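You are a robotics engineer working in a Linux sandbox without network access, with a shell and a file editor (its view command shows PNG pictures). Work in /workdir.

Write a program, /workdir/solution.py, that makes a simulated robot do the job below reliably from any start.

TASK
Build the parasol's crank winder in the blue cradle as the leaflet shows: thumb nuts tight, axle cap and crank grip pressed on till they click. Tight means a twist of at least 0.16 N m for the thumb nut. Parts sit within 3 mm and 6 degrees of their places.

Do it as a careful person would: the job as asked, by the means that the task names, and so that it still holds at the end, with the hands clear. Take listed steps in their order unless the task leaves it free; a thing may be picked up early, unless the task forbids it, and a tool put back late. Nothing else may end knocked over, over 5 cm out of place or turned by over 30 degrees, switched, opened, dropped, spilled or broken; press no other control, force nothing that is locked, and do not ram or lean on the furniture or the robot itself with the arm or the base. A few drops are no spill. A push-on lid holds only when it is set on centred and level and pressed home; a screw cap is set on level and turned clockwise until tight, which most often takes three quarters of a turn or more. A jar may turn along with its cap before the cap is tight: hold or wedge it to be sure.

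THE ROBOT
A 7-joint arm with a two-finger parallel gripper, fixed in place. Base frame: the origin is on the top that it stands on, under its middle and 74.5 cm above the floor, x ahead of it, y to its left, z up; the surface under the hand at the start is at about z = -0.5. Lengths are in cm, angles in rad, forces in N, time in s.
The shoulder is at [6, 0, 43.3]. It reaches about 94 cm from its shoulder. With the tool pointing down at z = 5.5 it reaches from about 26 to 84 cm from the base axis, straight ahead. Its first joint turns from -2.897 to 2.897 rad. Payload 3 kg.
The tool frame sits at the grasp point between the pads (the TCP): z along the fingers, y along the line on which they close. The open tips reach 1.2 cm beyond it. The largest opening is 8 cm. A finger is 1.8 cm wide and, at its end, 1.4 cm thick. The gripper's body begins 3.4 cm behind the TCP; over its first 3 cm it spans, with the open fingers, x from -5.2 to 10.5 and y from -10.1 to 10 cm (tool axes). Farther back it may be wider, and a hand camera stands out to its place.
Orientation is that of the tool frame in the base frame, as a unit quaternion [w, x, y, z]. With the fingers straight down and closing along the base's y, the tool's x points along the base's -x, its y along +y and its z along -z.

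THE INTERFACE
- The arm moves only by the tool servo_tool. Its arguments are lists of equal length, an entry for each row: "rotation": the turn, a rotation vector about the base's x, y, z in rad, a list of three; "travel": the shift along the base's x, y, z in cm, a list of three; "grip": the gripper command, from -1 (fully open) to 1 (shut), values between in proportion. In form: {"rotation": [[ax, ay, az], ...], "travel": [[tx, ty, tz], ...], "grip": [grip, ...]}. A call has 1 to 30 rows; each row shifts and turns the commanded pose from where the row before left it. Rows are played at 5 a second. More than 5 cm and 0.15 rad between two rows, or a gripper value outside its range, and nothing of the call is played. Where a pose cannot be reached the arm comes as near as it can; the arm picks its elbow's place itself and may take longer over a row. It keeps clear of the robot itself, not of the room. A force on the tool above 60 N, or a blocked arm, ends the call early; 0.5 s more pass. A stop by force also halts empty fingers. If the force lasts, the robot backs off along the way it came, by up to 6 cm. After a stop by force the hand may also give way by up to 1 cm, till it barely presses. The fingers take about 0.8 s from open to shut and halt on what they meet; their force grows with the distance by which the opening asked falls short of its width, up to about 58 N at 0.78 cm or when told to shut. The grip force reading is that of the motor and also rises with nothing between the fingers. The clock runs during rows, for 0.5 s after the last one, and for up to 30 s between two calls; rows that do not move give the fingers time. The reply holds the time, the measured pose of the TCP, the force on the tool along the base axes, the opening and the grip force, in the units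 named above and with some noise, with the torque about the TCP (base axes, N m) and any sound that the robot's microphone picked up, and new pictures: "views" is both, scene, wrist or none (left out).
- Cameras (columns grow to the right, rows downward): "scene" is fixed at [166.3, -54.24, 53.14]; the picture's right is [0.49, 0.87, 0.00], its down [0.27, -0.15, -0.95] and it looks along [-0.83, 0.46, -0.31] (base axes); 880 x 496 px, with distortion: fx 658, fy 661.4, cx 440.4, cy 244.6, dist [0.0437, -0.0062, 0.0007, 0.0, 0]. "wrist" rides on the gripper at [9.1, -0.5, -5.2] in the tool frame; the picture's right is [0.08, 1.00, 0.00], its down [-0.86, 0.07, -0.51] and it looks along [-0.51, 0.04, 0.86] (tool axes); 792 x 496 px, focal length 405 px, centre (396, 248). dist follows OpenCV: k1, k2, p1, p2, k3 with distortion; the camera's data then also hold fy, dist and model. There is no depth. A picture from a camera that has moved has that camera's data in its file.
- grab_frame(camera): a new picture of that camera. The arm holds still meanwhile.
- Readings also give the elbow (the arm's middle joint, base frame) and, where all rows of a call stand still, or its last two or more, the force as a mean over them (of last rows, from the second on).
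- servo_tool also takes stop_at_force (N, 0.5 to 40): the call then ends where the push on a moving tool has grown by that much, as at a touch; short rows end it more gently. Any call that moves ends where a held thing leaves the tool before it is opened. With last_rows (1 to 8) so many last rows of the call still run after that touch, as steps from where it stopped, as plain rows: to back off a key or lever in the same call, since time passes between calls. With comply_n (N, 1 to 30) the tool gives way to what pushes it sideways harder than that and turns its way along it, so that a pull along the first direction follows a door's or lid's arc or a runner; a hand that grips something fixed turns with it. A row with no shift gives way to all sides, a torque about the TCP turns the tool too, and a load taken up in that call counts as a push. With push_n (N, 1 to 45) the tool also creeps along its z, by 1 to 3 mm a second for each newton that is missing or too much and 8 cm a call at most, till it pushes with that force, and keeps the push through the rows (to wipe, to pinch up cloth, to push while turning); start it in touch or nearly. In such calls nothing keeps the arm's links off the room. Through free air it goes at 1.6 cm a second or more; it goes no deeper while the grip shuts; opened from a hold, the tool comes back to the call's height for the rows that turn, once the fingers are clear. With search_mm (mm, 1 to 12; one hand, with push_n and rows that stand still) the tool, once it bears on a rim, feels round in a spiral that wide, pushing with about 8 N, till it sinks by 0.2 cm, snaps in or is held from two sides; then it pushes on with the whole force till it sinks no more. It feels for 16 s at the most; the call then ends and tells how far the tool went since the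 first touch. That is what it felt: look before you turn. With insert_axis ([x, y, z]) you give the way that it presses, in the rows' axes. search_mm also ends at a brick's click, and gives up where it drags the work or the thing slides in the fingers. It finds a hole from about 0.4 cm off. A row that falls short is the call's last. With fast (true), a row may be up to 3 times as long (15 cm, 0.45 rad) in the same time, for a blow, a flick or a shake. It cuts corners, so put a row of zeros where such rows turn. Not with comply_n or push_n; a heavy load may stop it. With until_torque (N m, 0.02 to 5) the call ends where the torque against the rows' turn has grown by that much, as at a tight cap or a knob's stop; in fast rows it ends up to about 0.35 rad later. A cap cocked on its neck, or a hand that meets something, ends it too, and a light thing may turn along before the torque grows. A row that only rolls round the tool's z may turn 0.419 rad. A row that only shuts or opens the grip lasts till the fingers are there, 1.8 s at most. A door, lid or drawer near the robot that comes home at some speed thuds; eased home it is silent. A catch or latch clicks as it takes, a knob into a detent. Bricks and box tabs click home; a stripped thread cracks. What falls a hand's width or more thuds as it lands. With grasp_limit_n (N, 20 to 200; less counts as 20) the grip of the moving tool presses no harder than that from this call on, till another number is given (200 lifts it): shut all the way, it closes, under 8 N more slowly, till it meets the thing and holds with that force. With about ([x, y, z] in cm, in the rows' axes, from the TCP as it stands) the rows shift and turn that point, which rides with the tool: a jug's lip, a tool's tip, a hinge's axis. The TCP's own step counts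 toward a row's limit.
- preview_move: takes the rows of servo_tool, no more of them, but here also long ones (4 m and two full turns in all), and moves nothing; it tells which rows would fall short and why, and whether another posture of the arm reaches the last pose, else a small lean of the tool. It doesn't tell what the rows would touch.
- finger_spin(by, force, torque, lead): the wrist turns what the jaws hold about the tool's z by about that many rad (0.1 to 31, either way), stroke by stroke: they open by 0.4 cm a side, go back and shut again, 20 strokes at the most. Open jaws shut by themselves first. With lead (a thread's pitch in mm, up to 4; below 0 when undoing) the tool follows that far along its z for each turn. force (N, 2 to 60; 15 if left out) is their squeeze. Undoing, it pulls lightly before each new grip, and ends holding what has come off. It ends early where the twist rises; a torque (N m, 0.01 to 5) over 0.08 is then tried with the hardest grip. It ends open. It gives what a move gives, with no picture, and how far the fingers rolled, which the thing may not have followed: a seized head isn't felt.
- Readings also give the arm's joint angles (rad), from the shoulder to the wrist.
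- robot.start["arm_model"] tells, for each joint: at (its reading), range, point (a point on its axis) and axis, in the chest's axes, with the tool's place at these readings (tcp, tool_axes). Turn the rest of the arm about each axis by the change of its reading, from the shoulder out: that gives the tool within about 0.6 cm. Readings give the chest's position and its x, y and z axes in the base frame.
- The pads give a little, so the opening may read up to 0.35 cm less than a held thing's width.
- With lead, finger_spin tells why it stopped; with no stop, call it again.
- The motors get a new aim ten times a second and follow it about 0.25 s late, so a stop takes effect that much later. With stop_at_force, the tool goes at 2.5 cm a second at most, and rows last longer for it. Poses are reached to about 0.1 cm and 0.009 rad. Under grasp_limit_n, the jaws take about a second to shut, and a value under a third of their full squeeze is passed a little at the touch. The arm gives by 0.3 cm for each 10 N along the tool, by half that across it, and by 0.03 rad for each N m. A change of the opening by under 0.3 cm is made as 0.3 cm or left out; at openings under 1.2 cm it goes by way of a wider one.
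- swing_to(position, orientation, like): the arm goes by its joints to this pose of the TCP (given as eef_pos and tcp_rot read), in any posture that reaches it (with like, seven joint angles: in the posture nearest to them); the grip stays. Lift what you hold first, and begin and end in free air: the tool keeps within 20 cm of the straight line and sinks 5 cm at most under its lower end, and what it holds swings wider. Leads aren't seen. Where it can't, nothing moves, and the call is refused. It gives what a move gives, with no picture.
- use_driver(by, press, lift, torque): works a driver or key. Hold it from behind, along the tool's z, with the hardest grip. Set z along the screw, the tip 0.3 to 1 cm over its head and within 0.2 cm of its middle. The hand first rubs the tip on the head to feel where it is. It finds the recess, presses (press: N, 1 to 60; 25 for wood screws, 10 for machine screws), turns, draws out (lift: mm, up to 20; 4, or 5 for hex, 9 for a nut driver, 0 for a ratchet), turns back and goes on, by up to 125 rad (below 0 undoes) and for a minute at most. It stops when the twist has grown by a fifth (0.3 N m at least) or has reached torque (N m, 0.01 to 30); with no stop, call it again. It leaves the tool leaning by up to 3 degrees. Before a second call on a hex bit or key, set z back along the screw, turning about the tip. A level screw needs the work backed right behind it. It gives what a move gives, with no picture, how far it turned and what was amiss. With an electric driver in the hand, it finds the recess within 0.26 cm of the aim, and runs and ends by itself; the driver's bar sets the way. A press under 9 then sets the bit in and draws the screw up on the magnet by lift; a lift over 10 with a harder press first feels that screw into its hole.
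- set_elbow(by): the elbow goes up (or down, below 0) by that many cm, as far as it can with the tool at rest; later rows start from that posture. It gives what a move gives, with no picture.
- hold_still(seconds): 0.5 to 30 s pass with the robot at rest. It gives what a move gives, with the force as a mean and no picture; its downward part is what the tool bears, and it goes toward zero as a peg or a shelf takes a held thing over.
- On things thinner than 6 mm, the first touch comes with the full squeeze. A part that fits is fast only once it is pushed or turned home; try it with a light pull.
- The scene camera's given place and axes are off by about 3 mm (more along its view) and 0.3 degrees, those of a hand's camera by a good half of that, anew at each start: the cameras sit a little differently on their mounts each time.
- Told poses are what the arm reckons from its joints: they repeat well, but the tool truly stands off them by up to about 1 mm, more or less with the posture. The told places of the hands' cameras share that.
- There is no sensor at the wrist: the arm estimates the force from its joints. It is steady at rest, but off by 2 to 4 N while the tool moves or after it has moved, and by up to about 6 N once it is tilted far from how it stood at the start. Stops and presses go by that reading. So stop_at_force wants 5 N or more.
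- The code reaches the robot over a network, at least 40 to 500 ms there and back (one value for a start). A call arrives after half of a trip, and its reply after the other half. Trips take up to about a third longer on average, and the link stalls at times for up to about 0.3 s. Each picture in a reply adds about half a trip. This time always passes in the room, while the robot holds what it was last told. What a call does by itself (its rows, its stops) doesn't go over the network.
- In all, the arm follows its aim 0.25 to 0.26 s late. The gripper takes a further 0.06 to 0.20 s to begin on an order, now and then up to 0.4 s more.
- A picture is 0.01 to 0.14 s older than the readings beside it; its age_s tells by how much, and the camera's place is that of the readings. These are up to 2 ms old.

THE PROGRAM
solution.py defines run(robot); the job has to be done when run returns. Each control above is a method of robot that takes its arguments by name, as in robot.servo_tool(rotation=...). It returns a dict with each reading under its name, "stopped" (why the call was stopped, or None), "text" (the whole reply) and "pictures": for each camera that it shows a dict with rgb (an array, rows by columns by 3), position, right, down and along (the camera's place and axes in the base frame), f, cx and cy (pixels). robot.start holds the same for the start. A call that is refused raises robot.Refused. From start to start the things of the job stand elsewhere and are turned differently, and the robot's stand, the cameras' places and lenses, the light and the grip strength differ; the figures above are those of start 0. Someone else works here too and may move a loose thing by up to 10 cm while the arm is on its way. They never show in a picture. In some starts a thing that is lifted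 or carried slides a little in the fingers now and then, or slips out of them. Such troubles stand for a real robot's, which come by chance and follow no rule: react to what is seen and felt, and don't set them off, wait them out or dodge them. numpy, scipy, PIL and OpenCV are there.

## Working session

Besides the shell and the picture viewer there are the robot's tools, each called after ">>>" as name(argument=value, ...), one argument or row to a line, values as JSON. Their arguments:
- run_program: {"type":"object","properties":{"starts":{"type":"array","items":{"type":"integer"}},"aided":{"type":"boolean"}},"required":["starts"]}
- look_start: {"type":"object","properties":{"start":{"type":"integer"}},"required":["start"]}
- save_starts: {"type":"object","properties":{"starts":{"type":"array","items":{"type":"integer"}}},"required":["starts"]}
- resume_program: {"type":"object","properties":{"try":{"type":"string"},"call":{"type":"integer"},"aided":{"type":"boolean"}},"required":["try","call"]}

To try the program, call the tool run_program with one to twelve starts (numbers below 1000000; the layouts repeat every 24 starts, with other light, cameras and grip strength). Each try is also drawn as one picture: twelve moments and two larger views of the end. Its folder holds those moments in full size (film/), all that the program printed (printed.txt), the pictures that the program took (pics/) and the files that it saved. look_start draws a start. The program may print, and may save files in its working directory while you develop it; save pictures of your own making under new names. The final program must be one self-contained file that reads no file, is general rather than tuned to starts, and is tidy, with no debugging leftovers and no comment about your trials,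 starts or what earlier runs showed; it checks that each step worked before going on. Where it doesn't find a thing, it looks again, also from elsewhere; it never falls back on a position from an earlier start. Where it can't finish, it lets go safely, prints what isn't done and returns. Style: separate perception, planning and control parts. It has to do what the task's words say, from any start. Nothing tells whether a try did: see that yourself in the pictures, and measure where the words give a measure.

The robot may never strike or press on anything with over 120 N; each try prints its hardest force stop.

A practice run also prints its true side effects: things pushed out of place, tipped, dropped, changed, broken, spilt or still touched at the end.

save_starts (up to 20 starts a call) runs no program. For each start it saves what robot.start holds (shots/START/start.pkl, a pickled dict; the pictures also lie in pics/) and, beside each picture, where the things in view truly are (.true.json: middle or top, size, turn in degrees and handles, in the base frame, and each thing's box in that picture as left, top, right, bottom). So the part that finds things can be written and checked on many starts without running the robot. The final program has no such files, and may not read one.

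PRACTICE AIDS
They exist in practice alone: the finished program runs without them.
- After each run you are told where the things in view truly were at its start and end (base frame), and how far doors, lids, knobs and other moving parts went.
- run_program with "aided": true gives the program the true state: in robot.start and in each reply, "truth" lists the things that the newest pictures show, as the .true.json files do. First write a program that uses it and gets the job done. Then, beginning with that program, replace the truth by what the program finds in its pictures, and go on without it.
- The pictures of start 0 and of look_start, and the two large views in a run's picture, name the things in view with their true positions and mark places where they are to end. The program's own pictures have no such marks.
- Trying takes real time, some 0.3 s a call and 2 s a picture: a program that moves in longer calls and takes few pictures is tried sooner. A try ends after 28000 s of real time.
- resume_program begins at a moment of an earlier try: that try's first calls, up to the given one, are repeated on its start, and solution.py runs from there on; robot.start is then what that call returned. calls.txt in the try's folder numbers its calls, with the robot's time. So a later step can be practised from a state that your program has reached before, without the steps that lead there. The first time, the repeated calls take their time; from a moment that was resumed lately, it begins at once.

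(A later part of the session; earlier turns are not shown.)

```bash
cd /workdir && ls && wc -l src/*.py dev/*.py && cat src/a_geometry.py
```

```text
dev
pics
runs
shots
solution.py
src
start0
view
   246 src/a_geometry.py
    94 src/b_parts.py
   270 src/c_fit.py
   168 src/d_find.py
   231 src/e_plan.py
   175 src/f_grasp.py
    90 src/g_control.py
   117 src/h_job.py
    33 dev/base0.py
     9 dev/build.py
     8 dev/c1.py
     8 dev/c2.py
    21 dev/c3.py
     6 dev/c4.py
     5 dev/c5.py
     4 dev/c6.py
    16 dev/crops.py
    12 dev/d1.py
    20 dev/d2.py
    20 dev/d3.py
    39 dev/d4.py
    16 dev/d5.py
    20 dev/d6.py
    23 dev/d7.py
    30 dev/dims.py
    22 dev/e1.py
    18 dev/e2.py
    39 dev/e3.py
    15 dev/e4.py
    14 dev/e5.py
    22 dev/e6.py
    14 dev/e7.py
    10 dev/e8.py
    16 dev/e9.py
    96 dev/job0.py
    39 dev/lib.py
    12 dev/mont.py
     8 dev/off.py
    56 dev/params.py
    32 dev/rec.py
    17 dev/rect.py
    12 dev/stats.py
    61 dev/survey0.py
    13 dev/t_near.py
  2197 total
"""Builds the parasol's crank winder in the blue cradle, step by step as the leaflet shows.

The file has five parts: geometry and part drawings, perception, planning, control, and the job.
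Lengths are in cm, angles in rad, forces in N.
"""
import itertools
from functools import cached_property, lru_cache

import cv2
import numpy as np
from scipy import ndimage
from scipy.spatial import ConvexHull
from scipy.spatial.transform import Rotation

# ======================================================================================
# Geometry
# ======================================================================================

DEG = np.pi / 180
X_AXIS, Y_AXIS, UP = np.eye(3)


def unit(v):
    v = np.asarray(v, float)
    return v / np.maximum(np.linalg.norm(v, axis=-1, keepdims=True), 1e-12)


def wrap(angle, period=2 * np.pi):
    return (angle + period / 2) % period - period / 2


def rotation(vector):
    return Rotation.from_rotvec(np.array(vector, float)).as_matrix()


def rotation_vector(matrix):
    return Rotation.from_matrix(matrix).as_rotvec()


def heading(angle):
    return np.array([np.cos(angle), np.sin(angle), 0.0])


def angle_between(a, b):
    return float(np.arccos(np.clip(unit(a) @ unit(b), -1, 1)))


def flat_distance(a, b):
    return float(np.hypot(a[0] - b[0], a[1] - b[1]))


class Pose:
    """A rigid transform; `a @ b` chains two, `a(points)` maps points."""

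    def __init__(self, R=None, t=(0, 0, 0)):
        self.R = np.eye(3) if R is None else np.array(R, float)
        self.t = np.array(t, float)

    @staticmethod
    def at(x=0.0, y=0.0, z=0.0, yaw=0.0):
        return Pose(rotation(UP * yaw), (x, y, z))

    def __matmul__(self, other):
        return Pose(self.R @ other.R, self.R @ other.t + self.t)

    def __call__(self, points):
        return np.asarray(points, float) @ self.R.T + self.t

    @property
    def inv(self):
        return Pose(self.R.T, -self.R.T @ self.t)

    @property
    def axis(self):
        return self.R[:, 2]

    @property
    def yaw(self):
        return float(np.arctan2(self.R[1, 0] - self.R[0, 1], self.R[0, 0] + self.R[1, 1]))

    def shifted(self, by):
        return Pose(self.R, self.t + by)

    def turned(self, vector, about=None):
        turn = rotation(vector)
        about = self.t if about is None else np.asarray(about, float)
        return Pose(turn @ self.R, about + turn @ (self.t - about))

    def step_to(self, other):
        """The shift and the turn (a rotation vector) that lead to the other pose."""
        return other.t - self.t, rotation_vector(other.R @ self.R.T)


def ring(radius, sides=48, at=(0, 0)):
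    angles = (np.arange(sides) + 0.5) * 2 * np.pi / sides
    return np.c_[np.cos(angles), np.sin(angles)] * radius + at


def rectangle(x0, x1, y0, y1):
    return np.array([(x0, y0), (x1, y0), (x1, y1), (x0, y1)], float)


class Solid:
    """Counter-clockwise outlines at rising heights, joined into a body or a hole."""

    def __init__(self, layers, hole=False):
        self.rings = np.array([np.c_[outline, np.full(len(outline), z)] for outline, z in layers])
        self.hole = hole

    def edges(self):
        """Each edge as its two ends and the normals of its two faces."""
        rings, ahead = self.rings, np.roll(self.rings, -1, axis=1)
        walls = unit(np.cross(ahead[1:] - rings[:-1], rings[1:] - ahead[:-1]))
        walls = -walls if self.hole else walls
        cap = np.broadcast_to(UP, walls[:1].shape)
        faces = np.concatenate([-cap, walls, cap])
        level = np.stack([rings, ahead, faces[:-1], faces[1:]], axis=2)
        upright = np.stack([rings[:-1], rings[1:], np.roll(walls, 1, axis=1), walls], axis=2)
        return np.concatenate([level.reshape(-1, 4, 3), upright.reshape(-1, 4, 3)])

    def outline_at(self, z):
        heights = self.rings[:, 0, 2]
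        if not heights[0] <= z < heights[-1]:
            return None
        k = np.searchsorted(heights, z, side="right") - 1
        share = (z - heights[k]) / (heights[k + 1] - heights[k])
        return (self.rings[k] * (1 - share) + self.rings[k + 1] * share)[:, :2]


def lathe(profile, at=(0, 0), **kind):
    return Solid([(ring(r, at=at), z) for r, z in profile], **kind)


def hexagon(profile, **kind):
    return Solid([(ring(flats / np.sqrt(3), 6), z) for flats, z in profile], **kind)


def prism(outline, z0, z1, **kind):
    return Solid([(np.array(outline, float), z) for z in (z0, z1)], **kind)


class Shape:
    """The drawing of a thing: its edges, for matching to pictures, and its volume, for hiding."""

    def __init__(self, *solids, folds=1, paint=None, cell=0.05):
        self.solids = solids
        self.paint = paint
        self.folds = folds  # how often it looks the same in one turn about z; 0 for round things
        self.cell = cell
        self.edges = np.concatenate([solid.edges() for solid in solids])
        self.sharp = np.einsum("ij,ij->i", self.edges[:, 2], self.edges[:, 3]) < np.cos(25 * DEG)
        self.low, self.high = self.edges[:, 0].min(0), self.edges[:, 0].max(0)
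        self.middle = (self.low + self.high) / 2
        self.radius = np.linalg.norm(self.high - self.low) / 2

    @cached_property
    def voxels(self):
        nx, ny, nz = np.ceil((self.high - self.low) / self.cell).astype(int)
        grid = np.zeros((nz, ny, nx), np.uint8)
        for solid in self.solids:
            for k in range(nz):
                outline = solid.outline_at(self.low[2] + (k + 0.5) * self.cell)
                if outline is not None:
                    corners = np.round(((outline - self.low[:2]) / self.cell - 0.5) * 16)
                    cv2.fillPoly(grid[k], [corners.astype(np.int32)], int(not solid.hole), shift=4)
        return ndimage.binary_erosion(grid.transpose(2, 1, 0))

    @cached_property
    def bulk(self):
        """A few hundred points spread through the volume."""
        cells = np.argwhere(self.voxels)
        return self.low + (cells[::len(cells) // 400 + 1] + 0.5) * self.cell

    @cached_property
    def skin(self):
        """Points all over the surface."""
        solid = np.pad(self.voxels, 1)
        return self.low + (np.argwhere(ndimage.binary_dilation(solid) & ~solid) - 0.5) * self.cell

    @cached_property
    def rests(self):
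        """The poses in which it can lie on a table with its middle over the origin, the upright one first."""
        planes = ConvexHull(self.edges[:, 0]).equations
        normals, depths, weight = planes[:, :3], -planes[:, 3], self.bulk.mean(0)
        feet = weight + normals * (depths - normals @ weight)[:, None]
        stable = np.flatnonzero((feet @ normals.T - depths).max(1) < 0.01)
        rests, marks = [], []
        for k in stable[np.argsort(normals[stable, 2])]:
            x, y, z = normals[k]
            mark = np.hypot(x, y) * heading(self.folds * np.arctan2(y, x)) + z * UP
            if all(angle_between(mark, other) > 12 * DEG for other in marks):
                turn = rotation(unit(np.cross(normals[k] + 1e-9, -UP)) * angle_between(normals[k], -UP))
                rests.append(Pose(turn, [*(-turn @ self.middle)[:2], depths[k]])), marks.append(mark)
        return rests

    def contour(self, eye, spacing):
        """Samples (edge numbers, shares along them) of the edges that face an eye."""
        start, end = self.edges[:, 0], self.edges[:, 1]
        sight = unit(eye - (start + end) / 2)
        facing = np.einsum("ikj,ij->ik", self.edges[:, 2:], sight) > 0
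        shown = np.flatnonzero(np.where(self.sharp, facing.any(1), facing[:, 0] != facing[:, 1]))
        lengths = np.linalg.norm(np.cross((end - start)[shown], sight[shown]), axis=1) + 1e-9
        ends = np.cumsum(lengths)
        marks = np.arange(spacing / 2, ends[-1], spacing)
        k = np.searchsorted(ends, marks)
        return shown[k], 1 - (ends[k] - marks) / lengths[k]

    def hides(self, points, eye):
        """Which of the points this shape hides from an eye."""
        rays = unit(eye - points)
        rays[np.abs(rays) < 1e-9] = 1e-9
        a, b = (self.low - points) / rays, (self.high - points) / rays
        enter = np.maximum(np.minimum(a, b).max(1), self.cell)
        leave = np.maximum(a, b).min(1)
        hidden = np.zeros(len(points), bool)
        hit = np.flatnonzero(leave > enter)
        if len(hit):
            steps = enter[hit, None] + (leave - enter)[hit, None] * np.linspace(0, 1, 40) ** 1.5
            samples = points[hit, None] + rays[hit, None] * steps[..., None]
            cells = np.clip(((samples - self.low) / self.cell).astype(int), 0, np.array(self.voxels.shape) - 1)
            hidden[hit] = self.voxels[cells[..., 0], cells[..., 1], cells[..., 2]].any(1)
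        return hidden


class Body:
    """A shape at a pose and a size."""

    def __init__(self, shape, pose, scale=1.0):
        self.shape, self.pose, self.scale = shape, pose, scale

    def __call__(self, points):
        return self.pose(np.asarray(points, float) * self.scale)

    def local(self, points):
        return (np.asarray(points) - self.pose.t) @ self.pose.R / self.scale

    def moved_to(self, pose):
        return Body(self.shape, pose, self.scale)

    @property
    def middle(self):
        return self(self.shape.middle)

    @property
    def radius(self):
        return self.shape.radius * self.scale
```

```bash
cd /workdir && cat src/b_parts.py
```

```text
# ======================================================================================
# Drawings of the parts, at nominal size; each stands on z = 0 as it does in the winder
# ======================================================================================

PLATE_TOP = 0.7
AXLE_AT, PAWL_AT, STUDS_AT = (-0.6, 0.0), (3.0, 0.9), ((-5.6, 0.0), (5.6, 0.0))
CRANK_THROW = 5.2
LEAFLET_LEAN = 30 * DEG


def arc(radius, start, end, at=(0, 0), count=36):
    angles = np.linspace(start, end, count)
    return np.c_[np.cos(angles), np.sin(angles)] * radius + at


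def bore(radius, mouth, z0, z1, at=(0, 0)):
    return lathe([(radius, z0), (radius, z1 - mouth + radius), (mouth, z1)], at, hole=True)


def pin(radius, z0, z1, at=(0, 0)):
    return lathe([(radius, z0), (radius, z1 - 0.1), (radius - 0.1, z1)], at)


def hex_hole(height):
    return hexagon([(1.1, 0), (1.1, height)], hole=True)


def cradle_stop(x0, x1, y0, y1, ramp):
    """A block whose inner side slopes back by `ramp` (x, y) toward its top."""
    foot, top = rectangle(x0, x1, y0, y1), rectangle(x0 + ramp[0], x1, y0 + ramp[1], y1)
    return [Solid([(side * foot, PLATE_TOP), (side * foot, 1.42), (side * top, 1.85)]) for side in (1, -1)]


def leaflet_panel(x0, x1, up0, up1, proud=0.02, steps=2):
    """A rectangle on the leaflet, given across and up its leaning face."""
    return Solid([(rectangle(x0, x1, y, y + 0.1), 0.45 + up * np.cos(LEAFLET_LEAN))
                  for up in np.linspace(up0, up1, steps) for y in [up * np.sin(LEAFLET_LEAN) - proud]])


@lru_cache(maxsize=8)
def jaws(opening):
    """The gripper's fingers at an opening, in the tool frame."""
    tip = [(0.875, -0.55)] + [(0.435 + 0.44 * np.cos(a), 0.77 + 0.44 * np.sin(a)) for a in np.arange(5) * 20 * DEG]
    pieces = [[(rectangle(-x, x, y0, y1), z) for x, z in tip] for y0, y1 in ((0.02, 0.975), (0.975, 1.47))]
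    pieces.append([(rectangle(-1.13, 1.13, 1.89, 2.69), -2.6), (rectangle(-0.88, 0.88, 0.85, 1.6), -0.55)])
    return Shape(*[Solid([(side * (outline + (0, opening / 2)), z) for outline, z in piece])
                   for piece in pieces for side in (1, -1)])


CRADLE = Shape(
    prism(rectangle(-9.5, 9.5, -5.49, 5.49), 0, PLATE_TOP),
    *cradle_stop(3.92, 5.7, 2.88, 3.66, (0, 0.28)), *cradle_stop(-5.7, -3.92, 2.88, 3.66, (0, 0.28)),
    *cradle_stop(6.88, 7.66, -1.39, 1.39, (0.28, 0)),
    *[lathe([(0.39, PLATE_TOP), (0.39, PLATE_TOP + 0.1)], (x, y)) for x in (-8.62, 8.62) for y in (-4.61, 4.61)],
    folds=2, paint="blue")
CASE = Shape(
    prism(rectangle(-6.8, 6.8, -2.8, 2.8), 0, 1.3), prism(rectangle(-6.49, 6.49, -2.49, 2.49), 0.52, 1.3, hole=True),
    lathe([(1.35, 0.52), (1.35, 1.33)], AXLE_AT), bore(0.925, 1.045, 0.52, 1.33, AXLE_AT),
    *[lathe([(0.555, 0.52), (0.555, 5.0)], at) for at in STUDS_AT], *[pin(0.295, 5.0, 6.5, at) for at in STUDS_AT],
    prism(rectangle(2.12, 4.09, -1.1, 1.79), 0.52, 3.53), pin(0.295, 3.53, 4.68, PAWL_AT),
    *[lathe([(0.17, 3.53), (0.17, 4.1)], (x, -0.7)) for x in (2.4, 3.6)],
    paint="green")
HOOD = Shape(
    prism(rectangle(-6.8, 6.8, -2.8, 2.8), 0, 4.0), lathe([(1.395, 4.0), (1.395, 4.9)], AXLE_AT),
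    bore(0.92, 1.04, 0, 4.9, AXLE_AT), *[lathe([(0.39, 0), (0.39, 4.0)], at, hole=True) for at in STUDS_AT],
    prism([(1.5, -0.28), (2.85, -0.28), (2.85, -0.91), (4.1, 0), (2.85, 0.91), (2.85, 0.28), (1.5, 0.28)], 3.5, 4.01),
    paint="green")
BUSH = Shape(
    lathe([(0.78, 0), (0.9, 0.12), (0.9, 0.8), (1.25, 0.8), (1.25, 1.4)]), bore(0.635, 0.735, 0, 1.4),
    folds=0, paint="brass")
AXLE = Shape(hexagon([(1.04, 0), (1.04, 6.98), (0.84, 7.15)]), pin(0.4, 7.1, 8.2), folds=6, paint="pale")
BLOCK = Shape(
    prism(rectangle(-3, 3, -2.5, 2.5), 0, 2.6), lathe([(0.68, 0.4), (0.68, 2.6)], hole=True), folds=2, paint="wood")
SPOOL = Shape(
    lathe([(2.0, 0), (2.0, 0.25), (1.85, 0.25), (1.85, 1.35), (2.0, 1.35), (2.0, 1.6)]), hex_hole(1.6),
    folds=6, paint="black")
RATCHET = Shape(
    prism([r * heading((30 * k + lead) * DEG)[:2] for k in range(12) for r, lead in ((1.805, -3), (1.515, 0))], 0, 0.7),
    lathe([(1.1, 0.7), (1.1, 1.3)]), hex_hole(1.3), folds=6, paint="pale")
PAWL = Shape(
    prism(np.r_[arc(0.76, -1.2, np.pi + 1.2), [(-0.275, -1.99), (0.275, -1.99)]], 0, 1.1),
    prism([(-1.84, 0.09), (-1.84, -0.09), (-0.6, -0.43), (-0.6, 0.43)], 0, 0.68), bore(0.325, 0.45, 0, 1.1),
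    paint="red")
NUT = Shape(lathe([(1.11, 0.05), (1.11, 1.23), (1.04, 1.3)]), bore(0.33, 0.455, 0, 1.3), folds=0, paint="black")
CRANK = Shape(
    prism(np.r_[arc(1.255, 0.66, 2 * np.pi - 0.66), arc(0.7, -np.pi / 2, np.pi / 2, (5.23, 0), 12)], 0, 1.0),
    pin(0.35, 1.0, 2.8, (CRANK_THROW, 0)), hex_hole(1.0), paint="pale")
CAP = Shape(lathe([(1.0, 0), (1.0, 1.17), (0.7, 1.5)]), folds=0, paint="red")
GRIP = Shape(
    lathe([(0.79, 0), (0.89, 0.1), (0.915, 1.75), (1.19, 2.65), (1.19, 3.1), (0.79, 3.5)]),
    lathe([(0.48, 0), (0.36, 0.12), (0.36, 1.9)], hole=True), folds=0, paint="black")
LEAFLET = Shape(
    leaflet_panel(-20.03, 20.03, 0, 28.65, proud=0, steps=30),
    leaflet_panel(8.2, 18.56, 1.33, 7.32), leaflet_panel(9.7, 17.08, 2.83, 5.81), cell=0.2)
```

```bash
cd /workdir && cat src/c_fit.py
```

```text
# ======================================================================================
# Perception: matching drawings to pictures
# ======================================================================================

HUES = {  # hue from, hue to (degrees), least saturation
    "red": (-35, 29, 0.3), "wood": (18, 52, 0.18), "brass": (35, 72, 0.35),
    "green": (95, 165, 0.16), "blue": (-175, -100, 0.2)}


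class Mount:
    """How a camera truly sits, against its told pose."""

    def __init__(self):
        self.error = Pose()


class View:
    """A picture, its camera, and the bodies (such as fingers) known to stand in it."""

    DIRECTIONS = 12

    def __init__(self, picture, mount, tool=None, blockers=()):
        self.rgb = np.ascontiguousarray(picture["rgb"], np.uint8)
        axes = np.column_stack([picture[name] for name in ("right", "down", "along")])
        self.told = Pose(Rotation.from_matrix(axes).as_matrix(), picture["position"])
        self.focal = np.array([picture["f"], picture.get("fy", picture["f"])], float)
        self.centre = np.array([picture["cx"], picture["cy"]], float) - 0.5
        self.distortion = np.array(picture.get("dist", (0, 0)), float)[:2]
        self.size = np.array(self.rgb.shape[1::-1])
        self.mount, self.tool, self.blockers = mount, tool, list(blockers)
        self._edge_maps = {}

    @property
    def pose(self):
        return self.told @ self.mount.error

    def to_camera(self, points):
        pose = self.pose
        return (np.asarray(points, float) - pose.t) @ pose.R

    def project(self, points):
        seen = self.to_camera(points)
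        flat = np.clip(seen[..., :2] / np.maximum(seen[..., 2:], 1e-3), -20, 20)
        r2 = (flat ** 2).sum(-1, keepdims=True)
        return flat * (1 + r2 * (self.distortion[0] + np.minimum(r2, 1) * self.distortion[1])) * self.focal + self.centre

    def at_height(self, pixels, z):
        """Where the rays through these pixels come down to a height."""
        flat = (np.asarray(pixels, float) - self.centre) / self.focal
        r2 = (flat ** 2).sum(-1, keepdims=True)
        flat = flat / (1 + r2 * (self.distortion[0] + r2 * self.distortion[1]))
        pose = self.pose
        rays = np.concatenate([flat, np.ones_like(r2)], -1) @ pose.R.T
        return pose.t + rays * (z - pose.t[2]) / np.minimum(rays[..., 2:], -1e-3)

    def frames(self, pixels, margin=4):
        return ((pixels >= margin) & (pixels <= self.size - 1 - margin)).all(-1)

    def pixel_size(self, point):
        return max(self.to_camera(point)[2], 3.0) / self.focal[0]

    def shows(self, points, bodies=()):
        """Which points are in the picture and not hidden."""
        points, eye = np.atleast_2d(points), self.pose.t
        shown = self.frames(self.project(points))
        rays = unit(points - eye)
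        for body in bodies:
            offset = body.middle - eye
            near = np.flatnonzero(shown & (offset @ offset - (rays @ offset) ** 2 < body.radius ** 2))
            if len(near):
                shown[near] = ~body.shape.hides(body.local(points[near]), body.local(eye))
        return shown

    def covered_by(self, bodies, margin=4):
        """A mask of the pixels that these bodies take up."""
        mask = np.zeros(self.rgb.shape[:2], np.uint8)
        for body in bodies:
            for solid in body.shape.solids:
                corners = body(solid.rings.reshape(-1, 3))
                corners = corners[self.to_camera(corners)[:, 2] > 1]
                if len(corners) > 2:
                    cv2.fillConvexPoly(mask, cv2.convexHull(np.round(self.project(corners)).astype(np.int32)), 1)
        return cv2.dilate(mask, np.ones((2 * margin + 1,) * 2, np.uint8))

    @cached_property
    def paints(self):
        """For each paint, how much each pixel looks like it (0 to 255), judged against the grey of the table."""
        colour = np.log(cv2.GaussianBlur(self.rgb, (0, 0), 0.8) + np.float32(8))
        tint = cv2.transform(colour, np.array([[1, -0.5, -0.5], [0, 0.866, -0.866], [1 / 3] * 3], np.float32))
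        coarse = np.ascontiguousarray(tint[4::8, 4::8])
        grey = np.zeros(2)
        for reach in (0.35, 0.2, 0.12):
            plain = np.linalg.norm(coarse[..., :2] - grey, axis=2) < reach
            grey = np.median(coarse[plain][:, :2], axis=0) if plain.any() else grey
        chroma = tint[..., :2] - grey.astype(np.float32)
        hue, saturation = np.arctan2(chroma[..., 1], chroma[..., 0]) / DEG, np.linalg.norm(chroma, axis=2)
        masks = {paint: (hue > low) & (hue < high) & (saturation > least) for paint, (low, high, least) in HUES.items()}
        lightness = tint[..., 2] - cv2.resize(ndimage.median_filter(coarse[..., 2], 17), tuple(self.size))
        masks["black"] = np.clip(-lightness / 0.25 - 0.4, 0, 1) * (saturation < 0.2)
        edgy = cv2.morphologyEx(self.edge_maps(2).max(0), cv2.MORPH_CLOSE, np.ones((11, 11), np.uint8))
        masks["pale"] = np.clip(edgy / 160, 0, 1) * (saturation < 0.25)
        return {paint: (255 * mask).astype(np.uint8) for paint, mask in masks.items()}

    @cached_property
    def gradients(self):
        """Colour slopes along columns and rows, in units of the picture's grain."""
        mix = np.array([[0.33, 0.45, 0.22], [0.5, -0.5, 0], [0.22, 0.22, -0.44]], np.float32)
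        image = cv2.GaussianBlur(cv2.transform(np.log(self.rgb + np.float32(30)), mix), (0, 0), 0.8)
        across = cv2.Scharr(image, cv2.CV_32F, 1, 0) / 32
        down = cv2.Scharr(image, cv2.CV_32F, 0, 1) / 32
        grain = max(1.5 * float(np.median(np.linalg.norm(across[::3, ::3], axis=2))), 0.002)
        return across / grain, down / grain

    def edge_maps(self, slack):
        """For each direction, how sure an edge lies within `slack` pixels (0 to 255)."""
        if slack not in self._edge_maps:
            across, down = self.gradients
            xx, xy, yy = (np.einsum("ijk,ijk->ij", a, b) for a, b in ((across, across), (across, down), (down, down)))
            xx, xy, yy = (cv2.GaussianBlur(a, (0, 0), 0.7) for a in (xx, xy, yy))
            strength = np.sqrt(np.sqrt((xx - yy) ** 2 + 4 * xy ** 2))
            ridge = np.maximum(strength - cv2.blur(strength, (9, 9)) * 0.7, 0)
            sure = ridge ** 2 / (ridge ** 2 + 2.0 ** 2)
            direction = np.round(np.arctan2(2 * xy, xx - yy) / (2 * np.pi) * 256).astype(int).astype(np.uint8)
            maps = []
            for k in range(self.DIRECTIONS):
                off = wrap((np.arange(256) / 256 - k / self.DIRECTIONS) * np.pi, np.pi)
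                layer = sure * cv2.LUT(direction, (255 * np.exp(-0.5 * (off / (15 * DEG)) ** 2)).astype(np.float32))
                disc = cv2.getStructuringElement(cv2.MORPH_ELLIPSE, (2 * slack + 1,) * 2)
                maps.append(cv2.GaussianBlur(cv2.dilate(layer.astype(np.uint8), disc), (0, 0), 0.5 * slack + 0.2))
            self._edge_maps[slack] = np.array(maps)
        return self._edge_maps[slack]


class Contour:
    """The points of a body's edges that a view should show."""

    def __init__(self, body, view, others=(), spacing=2.5):
        self.view = view
        self.edge, self.share = body.shape.contour(
            body.local(view.pose.t), spacing * view.pixel_size(body.middle) / body.scale)
        start, end = body.shape.edges[self.edge, 0], body.shape.edges[self.edge, 1]
        points = start + (end - start) * self.share[:, None]
        blockers = [blocker for blocker in view.blockers if blocker.shape is not body.shape]
        shown = view.shows(body(points), [body, *others, *blockers]) if len(points) else np.zeros(0, bool)
        self.edge, self.share, self.points = self.edge[shown], self.share[shown], points[shown]
        self.pixels = view.project(body(self.points))
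        self.tangents = unit(view.project(body(self.points + 0.01 * unit(end - start)[shown])) - self.pixels)
        self.normals = self.tangents[:, ::-1] * (1, -1)

    def __len__(self):
        return len(self.points)

    def find_edges(self, reach):
        """The picture's strongest edges across the contour: their offsets in pixels, and strengths."""
        steps = np.arange(-reach, reach + 0.01, 0.5)
        line = self.pixels[:, None] + self.normals[:, None] * steps[:, None]
        across, down = (
            sum(cv2.remap(slopes, (line + self.tangents[:, None] * side).astype(np.float32), None, cv2.INTER_CUBIC)
                for side in (-1.2, 0, 1.2)) / 3
            for slopes in self.view.gradients)

        def slope(way):
            return np.linalg.norm(across * way[:, None, :1] + down * way[:, None, 1:], axis=2)

        strength = slope(self.normals)
        before, here, after = strength[:, :-2], strength[:, 1:-1], strength[:, 2:]
        peak = (here > before) & (here >= after) & (here > 2 * slope(self.tangents)[:, 1:-1])
        offsets = steps[1:-1] + 0.25 * (before - after) / np.minimum(before - 2 * here + after, -1e-9)
        best = np.argsort(-here * peak, axis=1)[:, :4]
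        return np.take_along_axis(offsets * peak, best, 1), np.take_along_axis(here * peak, best, 1)

    def match(self, reach, tolerance):
        """For each point, the offset to its likeliest edge and how much that counts (0 to 1)."""
        offsets, strengths = self.find_edges(reach)
        best = np.argmax(strengths / (1 + (offsets / (1.5 * tolerance)) ** 2) ** 2, axis=1)[:, None]
        offset, strength = (np.take_along_axis(a, best, 1)[:, 0] for a in (offsets, strengths))
        return offset, strength ** 4 / (strength ** 4 + 3.0 ** 4) / (1 + (offset / (2 * tolerance)) ** 2) ** 2

    def pull(self, world_points):
        """How the offset across the contour grows, in pixels, as each point moves in the base frame."""
        seen = self.view.to_camera(world_points)
        flat = self.normals * self.view.focal / seen[:, 2:]
        return np.c_[flat, -(flat * seen[:, :2]).sum(1) / seen[:, 2]] @ self.view.pose.R.T


def leeway(shift=1.0, height=0.03, tilt=0.0, turn=0.3, size=0.0):
    """How far a fit may expect a body to be off: shifts, turns and size, as standard deviations."""
    return np.maximum([shift, shift, height, tilt, tilt, turn, size], 1e-5)


class Fit:
    """A body's pose refined until its edges lie on those of the pictures.

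    With `mount`, the error of that camera's seat is refined along with it; the views must then be
    from well-spread tool poses, each of which may be a little off by itself.
    """

    PIXEL_NOISE = 1.5
    MOUNT_LEEWAY = np.repeat([0.05, 0.15 * DEG], 3)
    POSTURE_LEEWAY = 0.015

    def __init__(self, body, views, freedom, others=(), mount=None, axes=None, tolerances=(3, 2, 1.2, 0.8, 0.6, 0.6)):
        self.body, self.views, self.others, self.mount = body, views, others, mount
        self.axes = np.eye(3) if axes is None else axes
        spread = np.array(freedom, float)
        if mount:
            spread = np.r_[spread, self.MOUNT_LEEWAY, np.full(3 * len(views), self.POSTURE_LEEWAY)]
        self.moved = np.zeros(len(spread))
        for tolerance in tolerances:
            rows, offsets, weights = self._measure(tolerance)
            self.count = len(weights)
            self.support = float(weights.mean()) if self.count else 0.0
            weights = weights / self.PIXEL_NOISE ** 2
            covariance = np.linalg.inv((rows.T * weights) @ rows + np.diag(spread ** -2))
            self._apply(covariance @ ((rows.T * weights) @ offsets - self.moved / spread ** 2))
        self.doubt = np.sqrt(np.diag(covariance))

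    def _measure(self, tolerance):
        rows, offsets, weights = [np.zeros((0, len(self.moved)))], [[]], [[]]
        self.matches = []
        for k, view in enumerate(self.views):
            own = slice(13 + 3 * k, 16 + 3 * k)
            body = self.body.moved_to(self.body.pose.shifted(self.moved[own])) if self.mount else self.body
            contour = Contour(body, view, self.others)
            if len(contour) < 5:
                continue
            offset, weight = contour.match(2 * tolerance + 2, tolerance)
            points = body(contour.points)
            pull, arms = contour.pull(points), points - body.middle
            row = np.zeros((len(contour), len(self.moved)))
            row[:, :7] = np.c_[pull @ self.axes, np.cross(arms, pull) @ self.axes,
                               ((points - body.pose.t) * pull).sum(1)]
            if self.mount:
                seen_pull = pull @ view.pose.R
                row[:, 7:13] = -np.c_[seen_pull, np.cross(view.to_camera(points), seen_pull)]
                row[:, own] = pull
            self.matches.append((contour, offset, weight))
            rows.append(row), offsets.append(offset), weights.append(weight)
        return np.concatenate(rows), np.concatenate(offsets), np.concatenate(weights)

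    def _apply(self, step):
        self.moved += step
        pose = self.body.pose.turned(self.axes @ step[3:6], about=self.body.middle).shifted(self.axes @ step[:3])
        self.body = Body(self.body.shape, pose, self.body.scale * (1 + step[6]))
        if self.mount:
            self.mount.error = self.mount.error @ Pose(rotation(step[10:13]), step[7:10])


def sweep(guesses, views, span, others=(), keep=3, slack=2):
    """Slides each guessed body over the table by up to `span`; gives the best (score, body) pairs."""
    pixel = min(view.pixel_size(guesses[0].middle) for view in views)
    marks = np.arange(-span, span + 1e-9, max(slack * pixel, span / 25))
    shifts = np.array(list(itertools.product(marks - marks.mean(), repeat=2)))
    found = []
    for body in guesses:
        total, count = np.zeros(len(shifts)), 0
        for view in views:
            contour = Contour(body, view, others, spacing=max(2.0, body.radius / view.pixel_size(body.middle) / 9))
            if len(contour) < 8:
                continue
            slide = shifts @ (view.project(body.middle + np.eye(3)[:2]) - view.project(body.middle))
            layer = np.round(np.arctan2(contour.normals[:, 1], contour.normals[:, 0]) / np.pi * View.DIRECTIONS)
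            spots = np.round(contour.pixels).astype(int) @ (1, view.size[0])
            spots += layer.astype(int) % View.DIRECTIONS * view.size.prod()
            steps = np.round(slide).astype(int) @ (1, view.size[0])
            total += view.edge_maps(slack).take(spots[:, None] + steps, mode="clip").sum(0)
            count += len(contour)
        best = np.argmax(total)
        found.append((total[best] / 255 / (count + 5), body.moved_to(body.pose.shifted([*shifts[best], 0]))))
    return sorted(found, key=lambda pair: -pair[0])[:keep]
```

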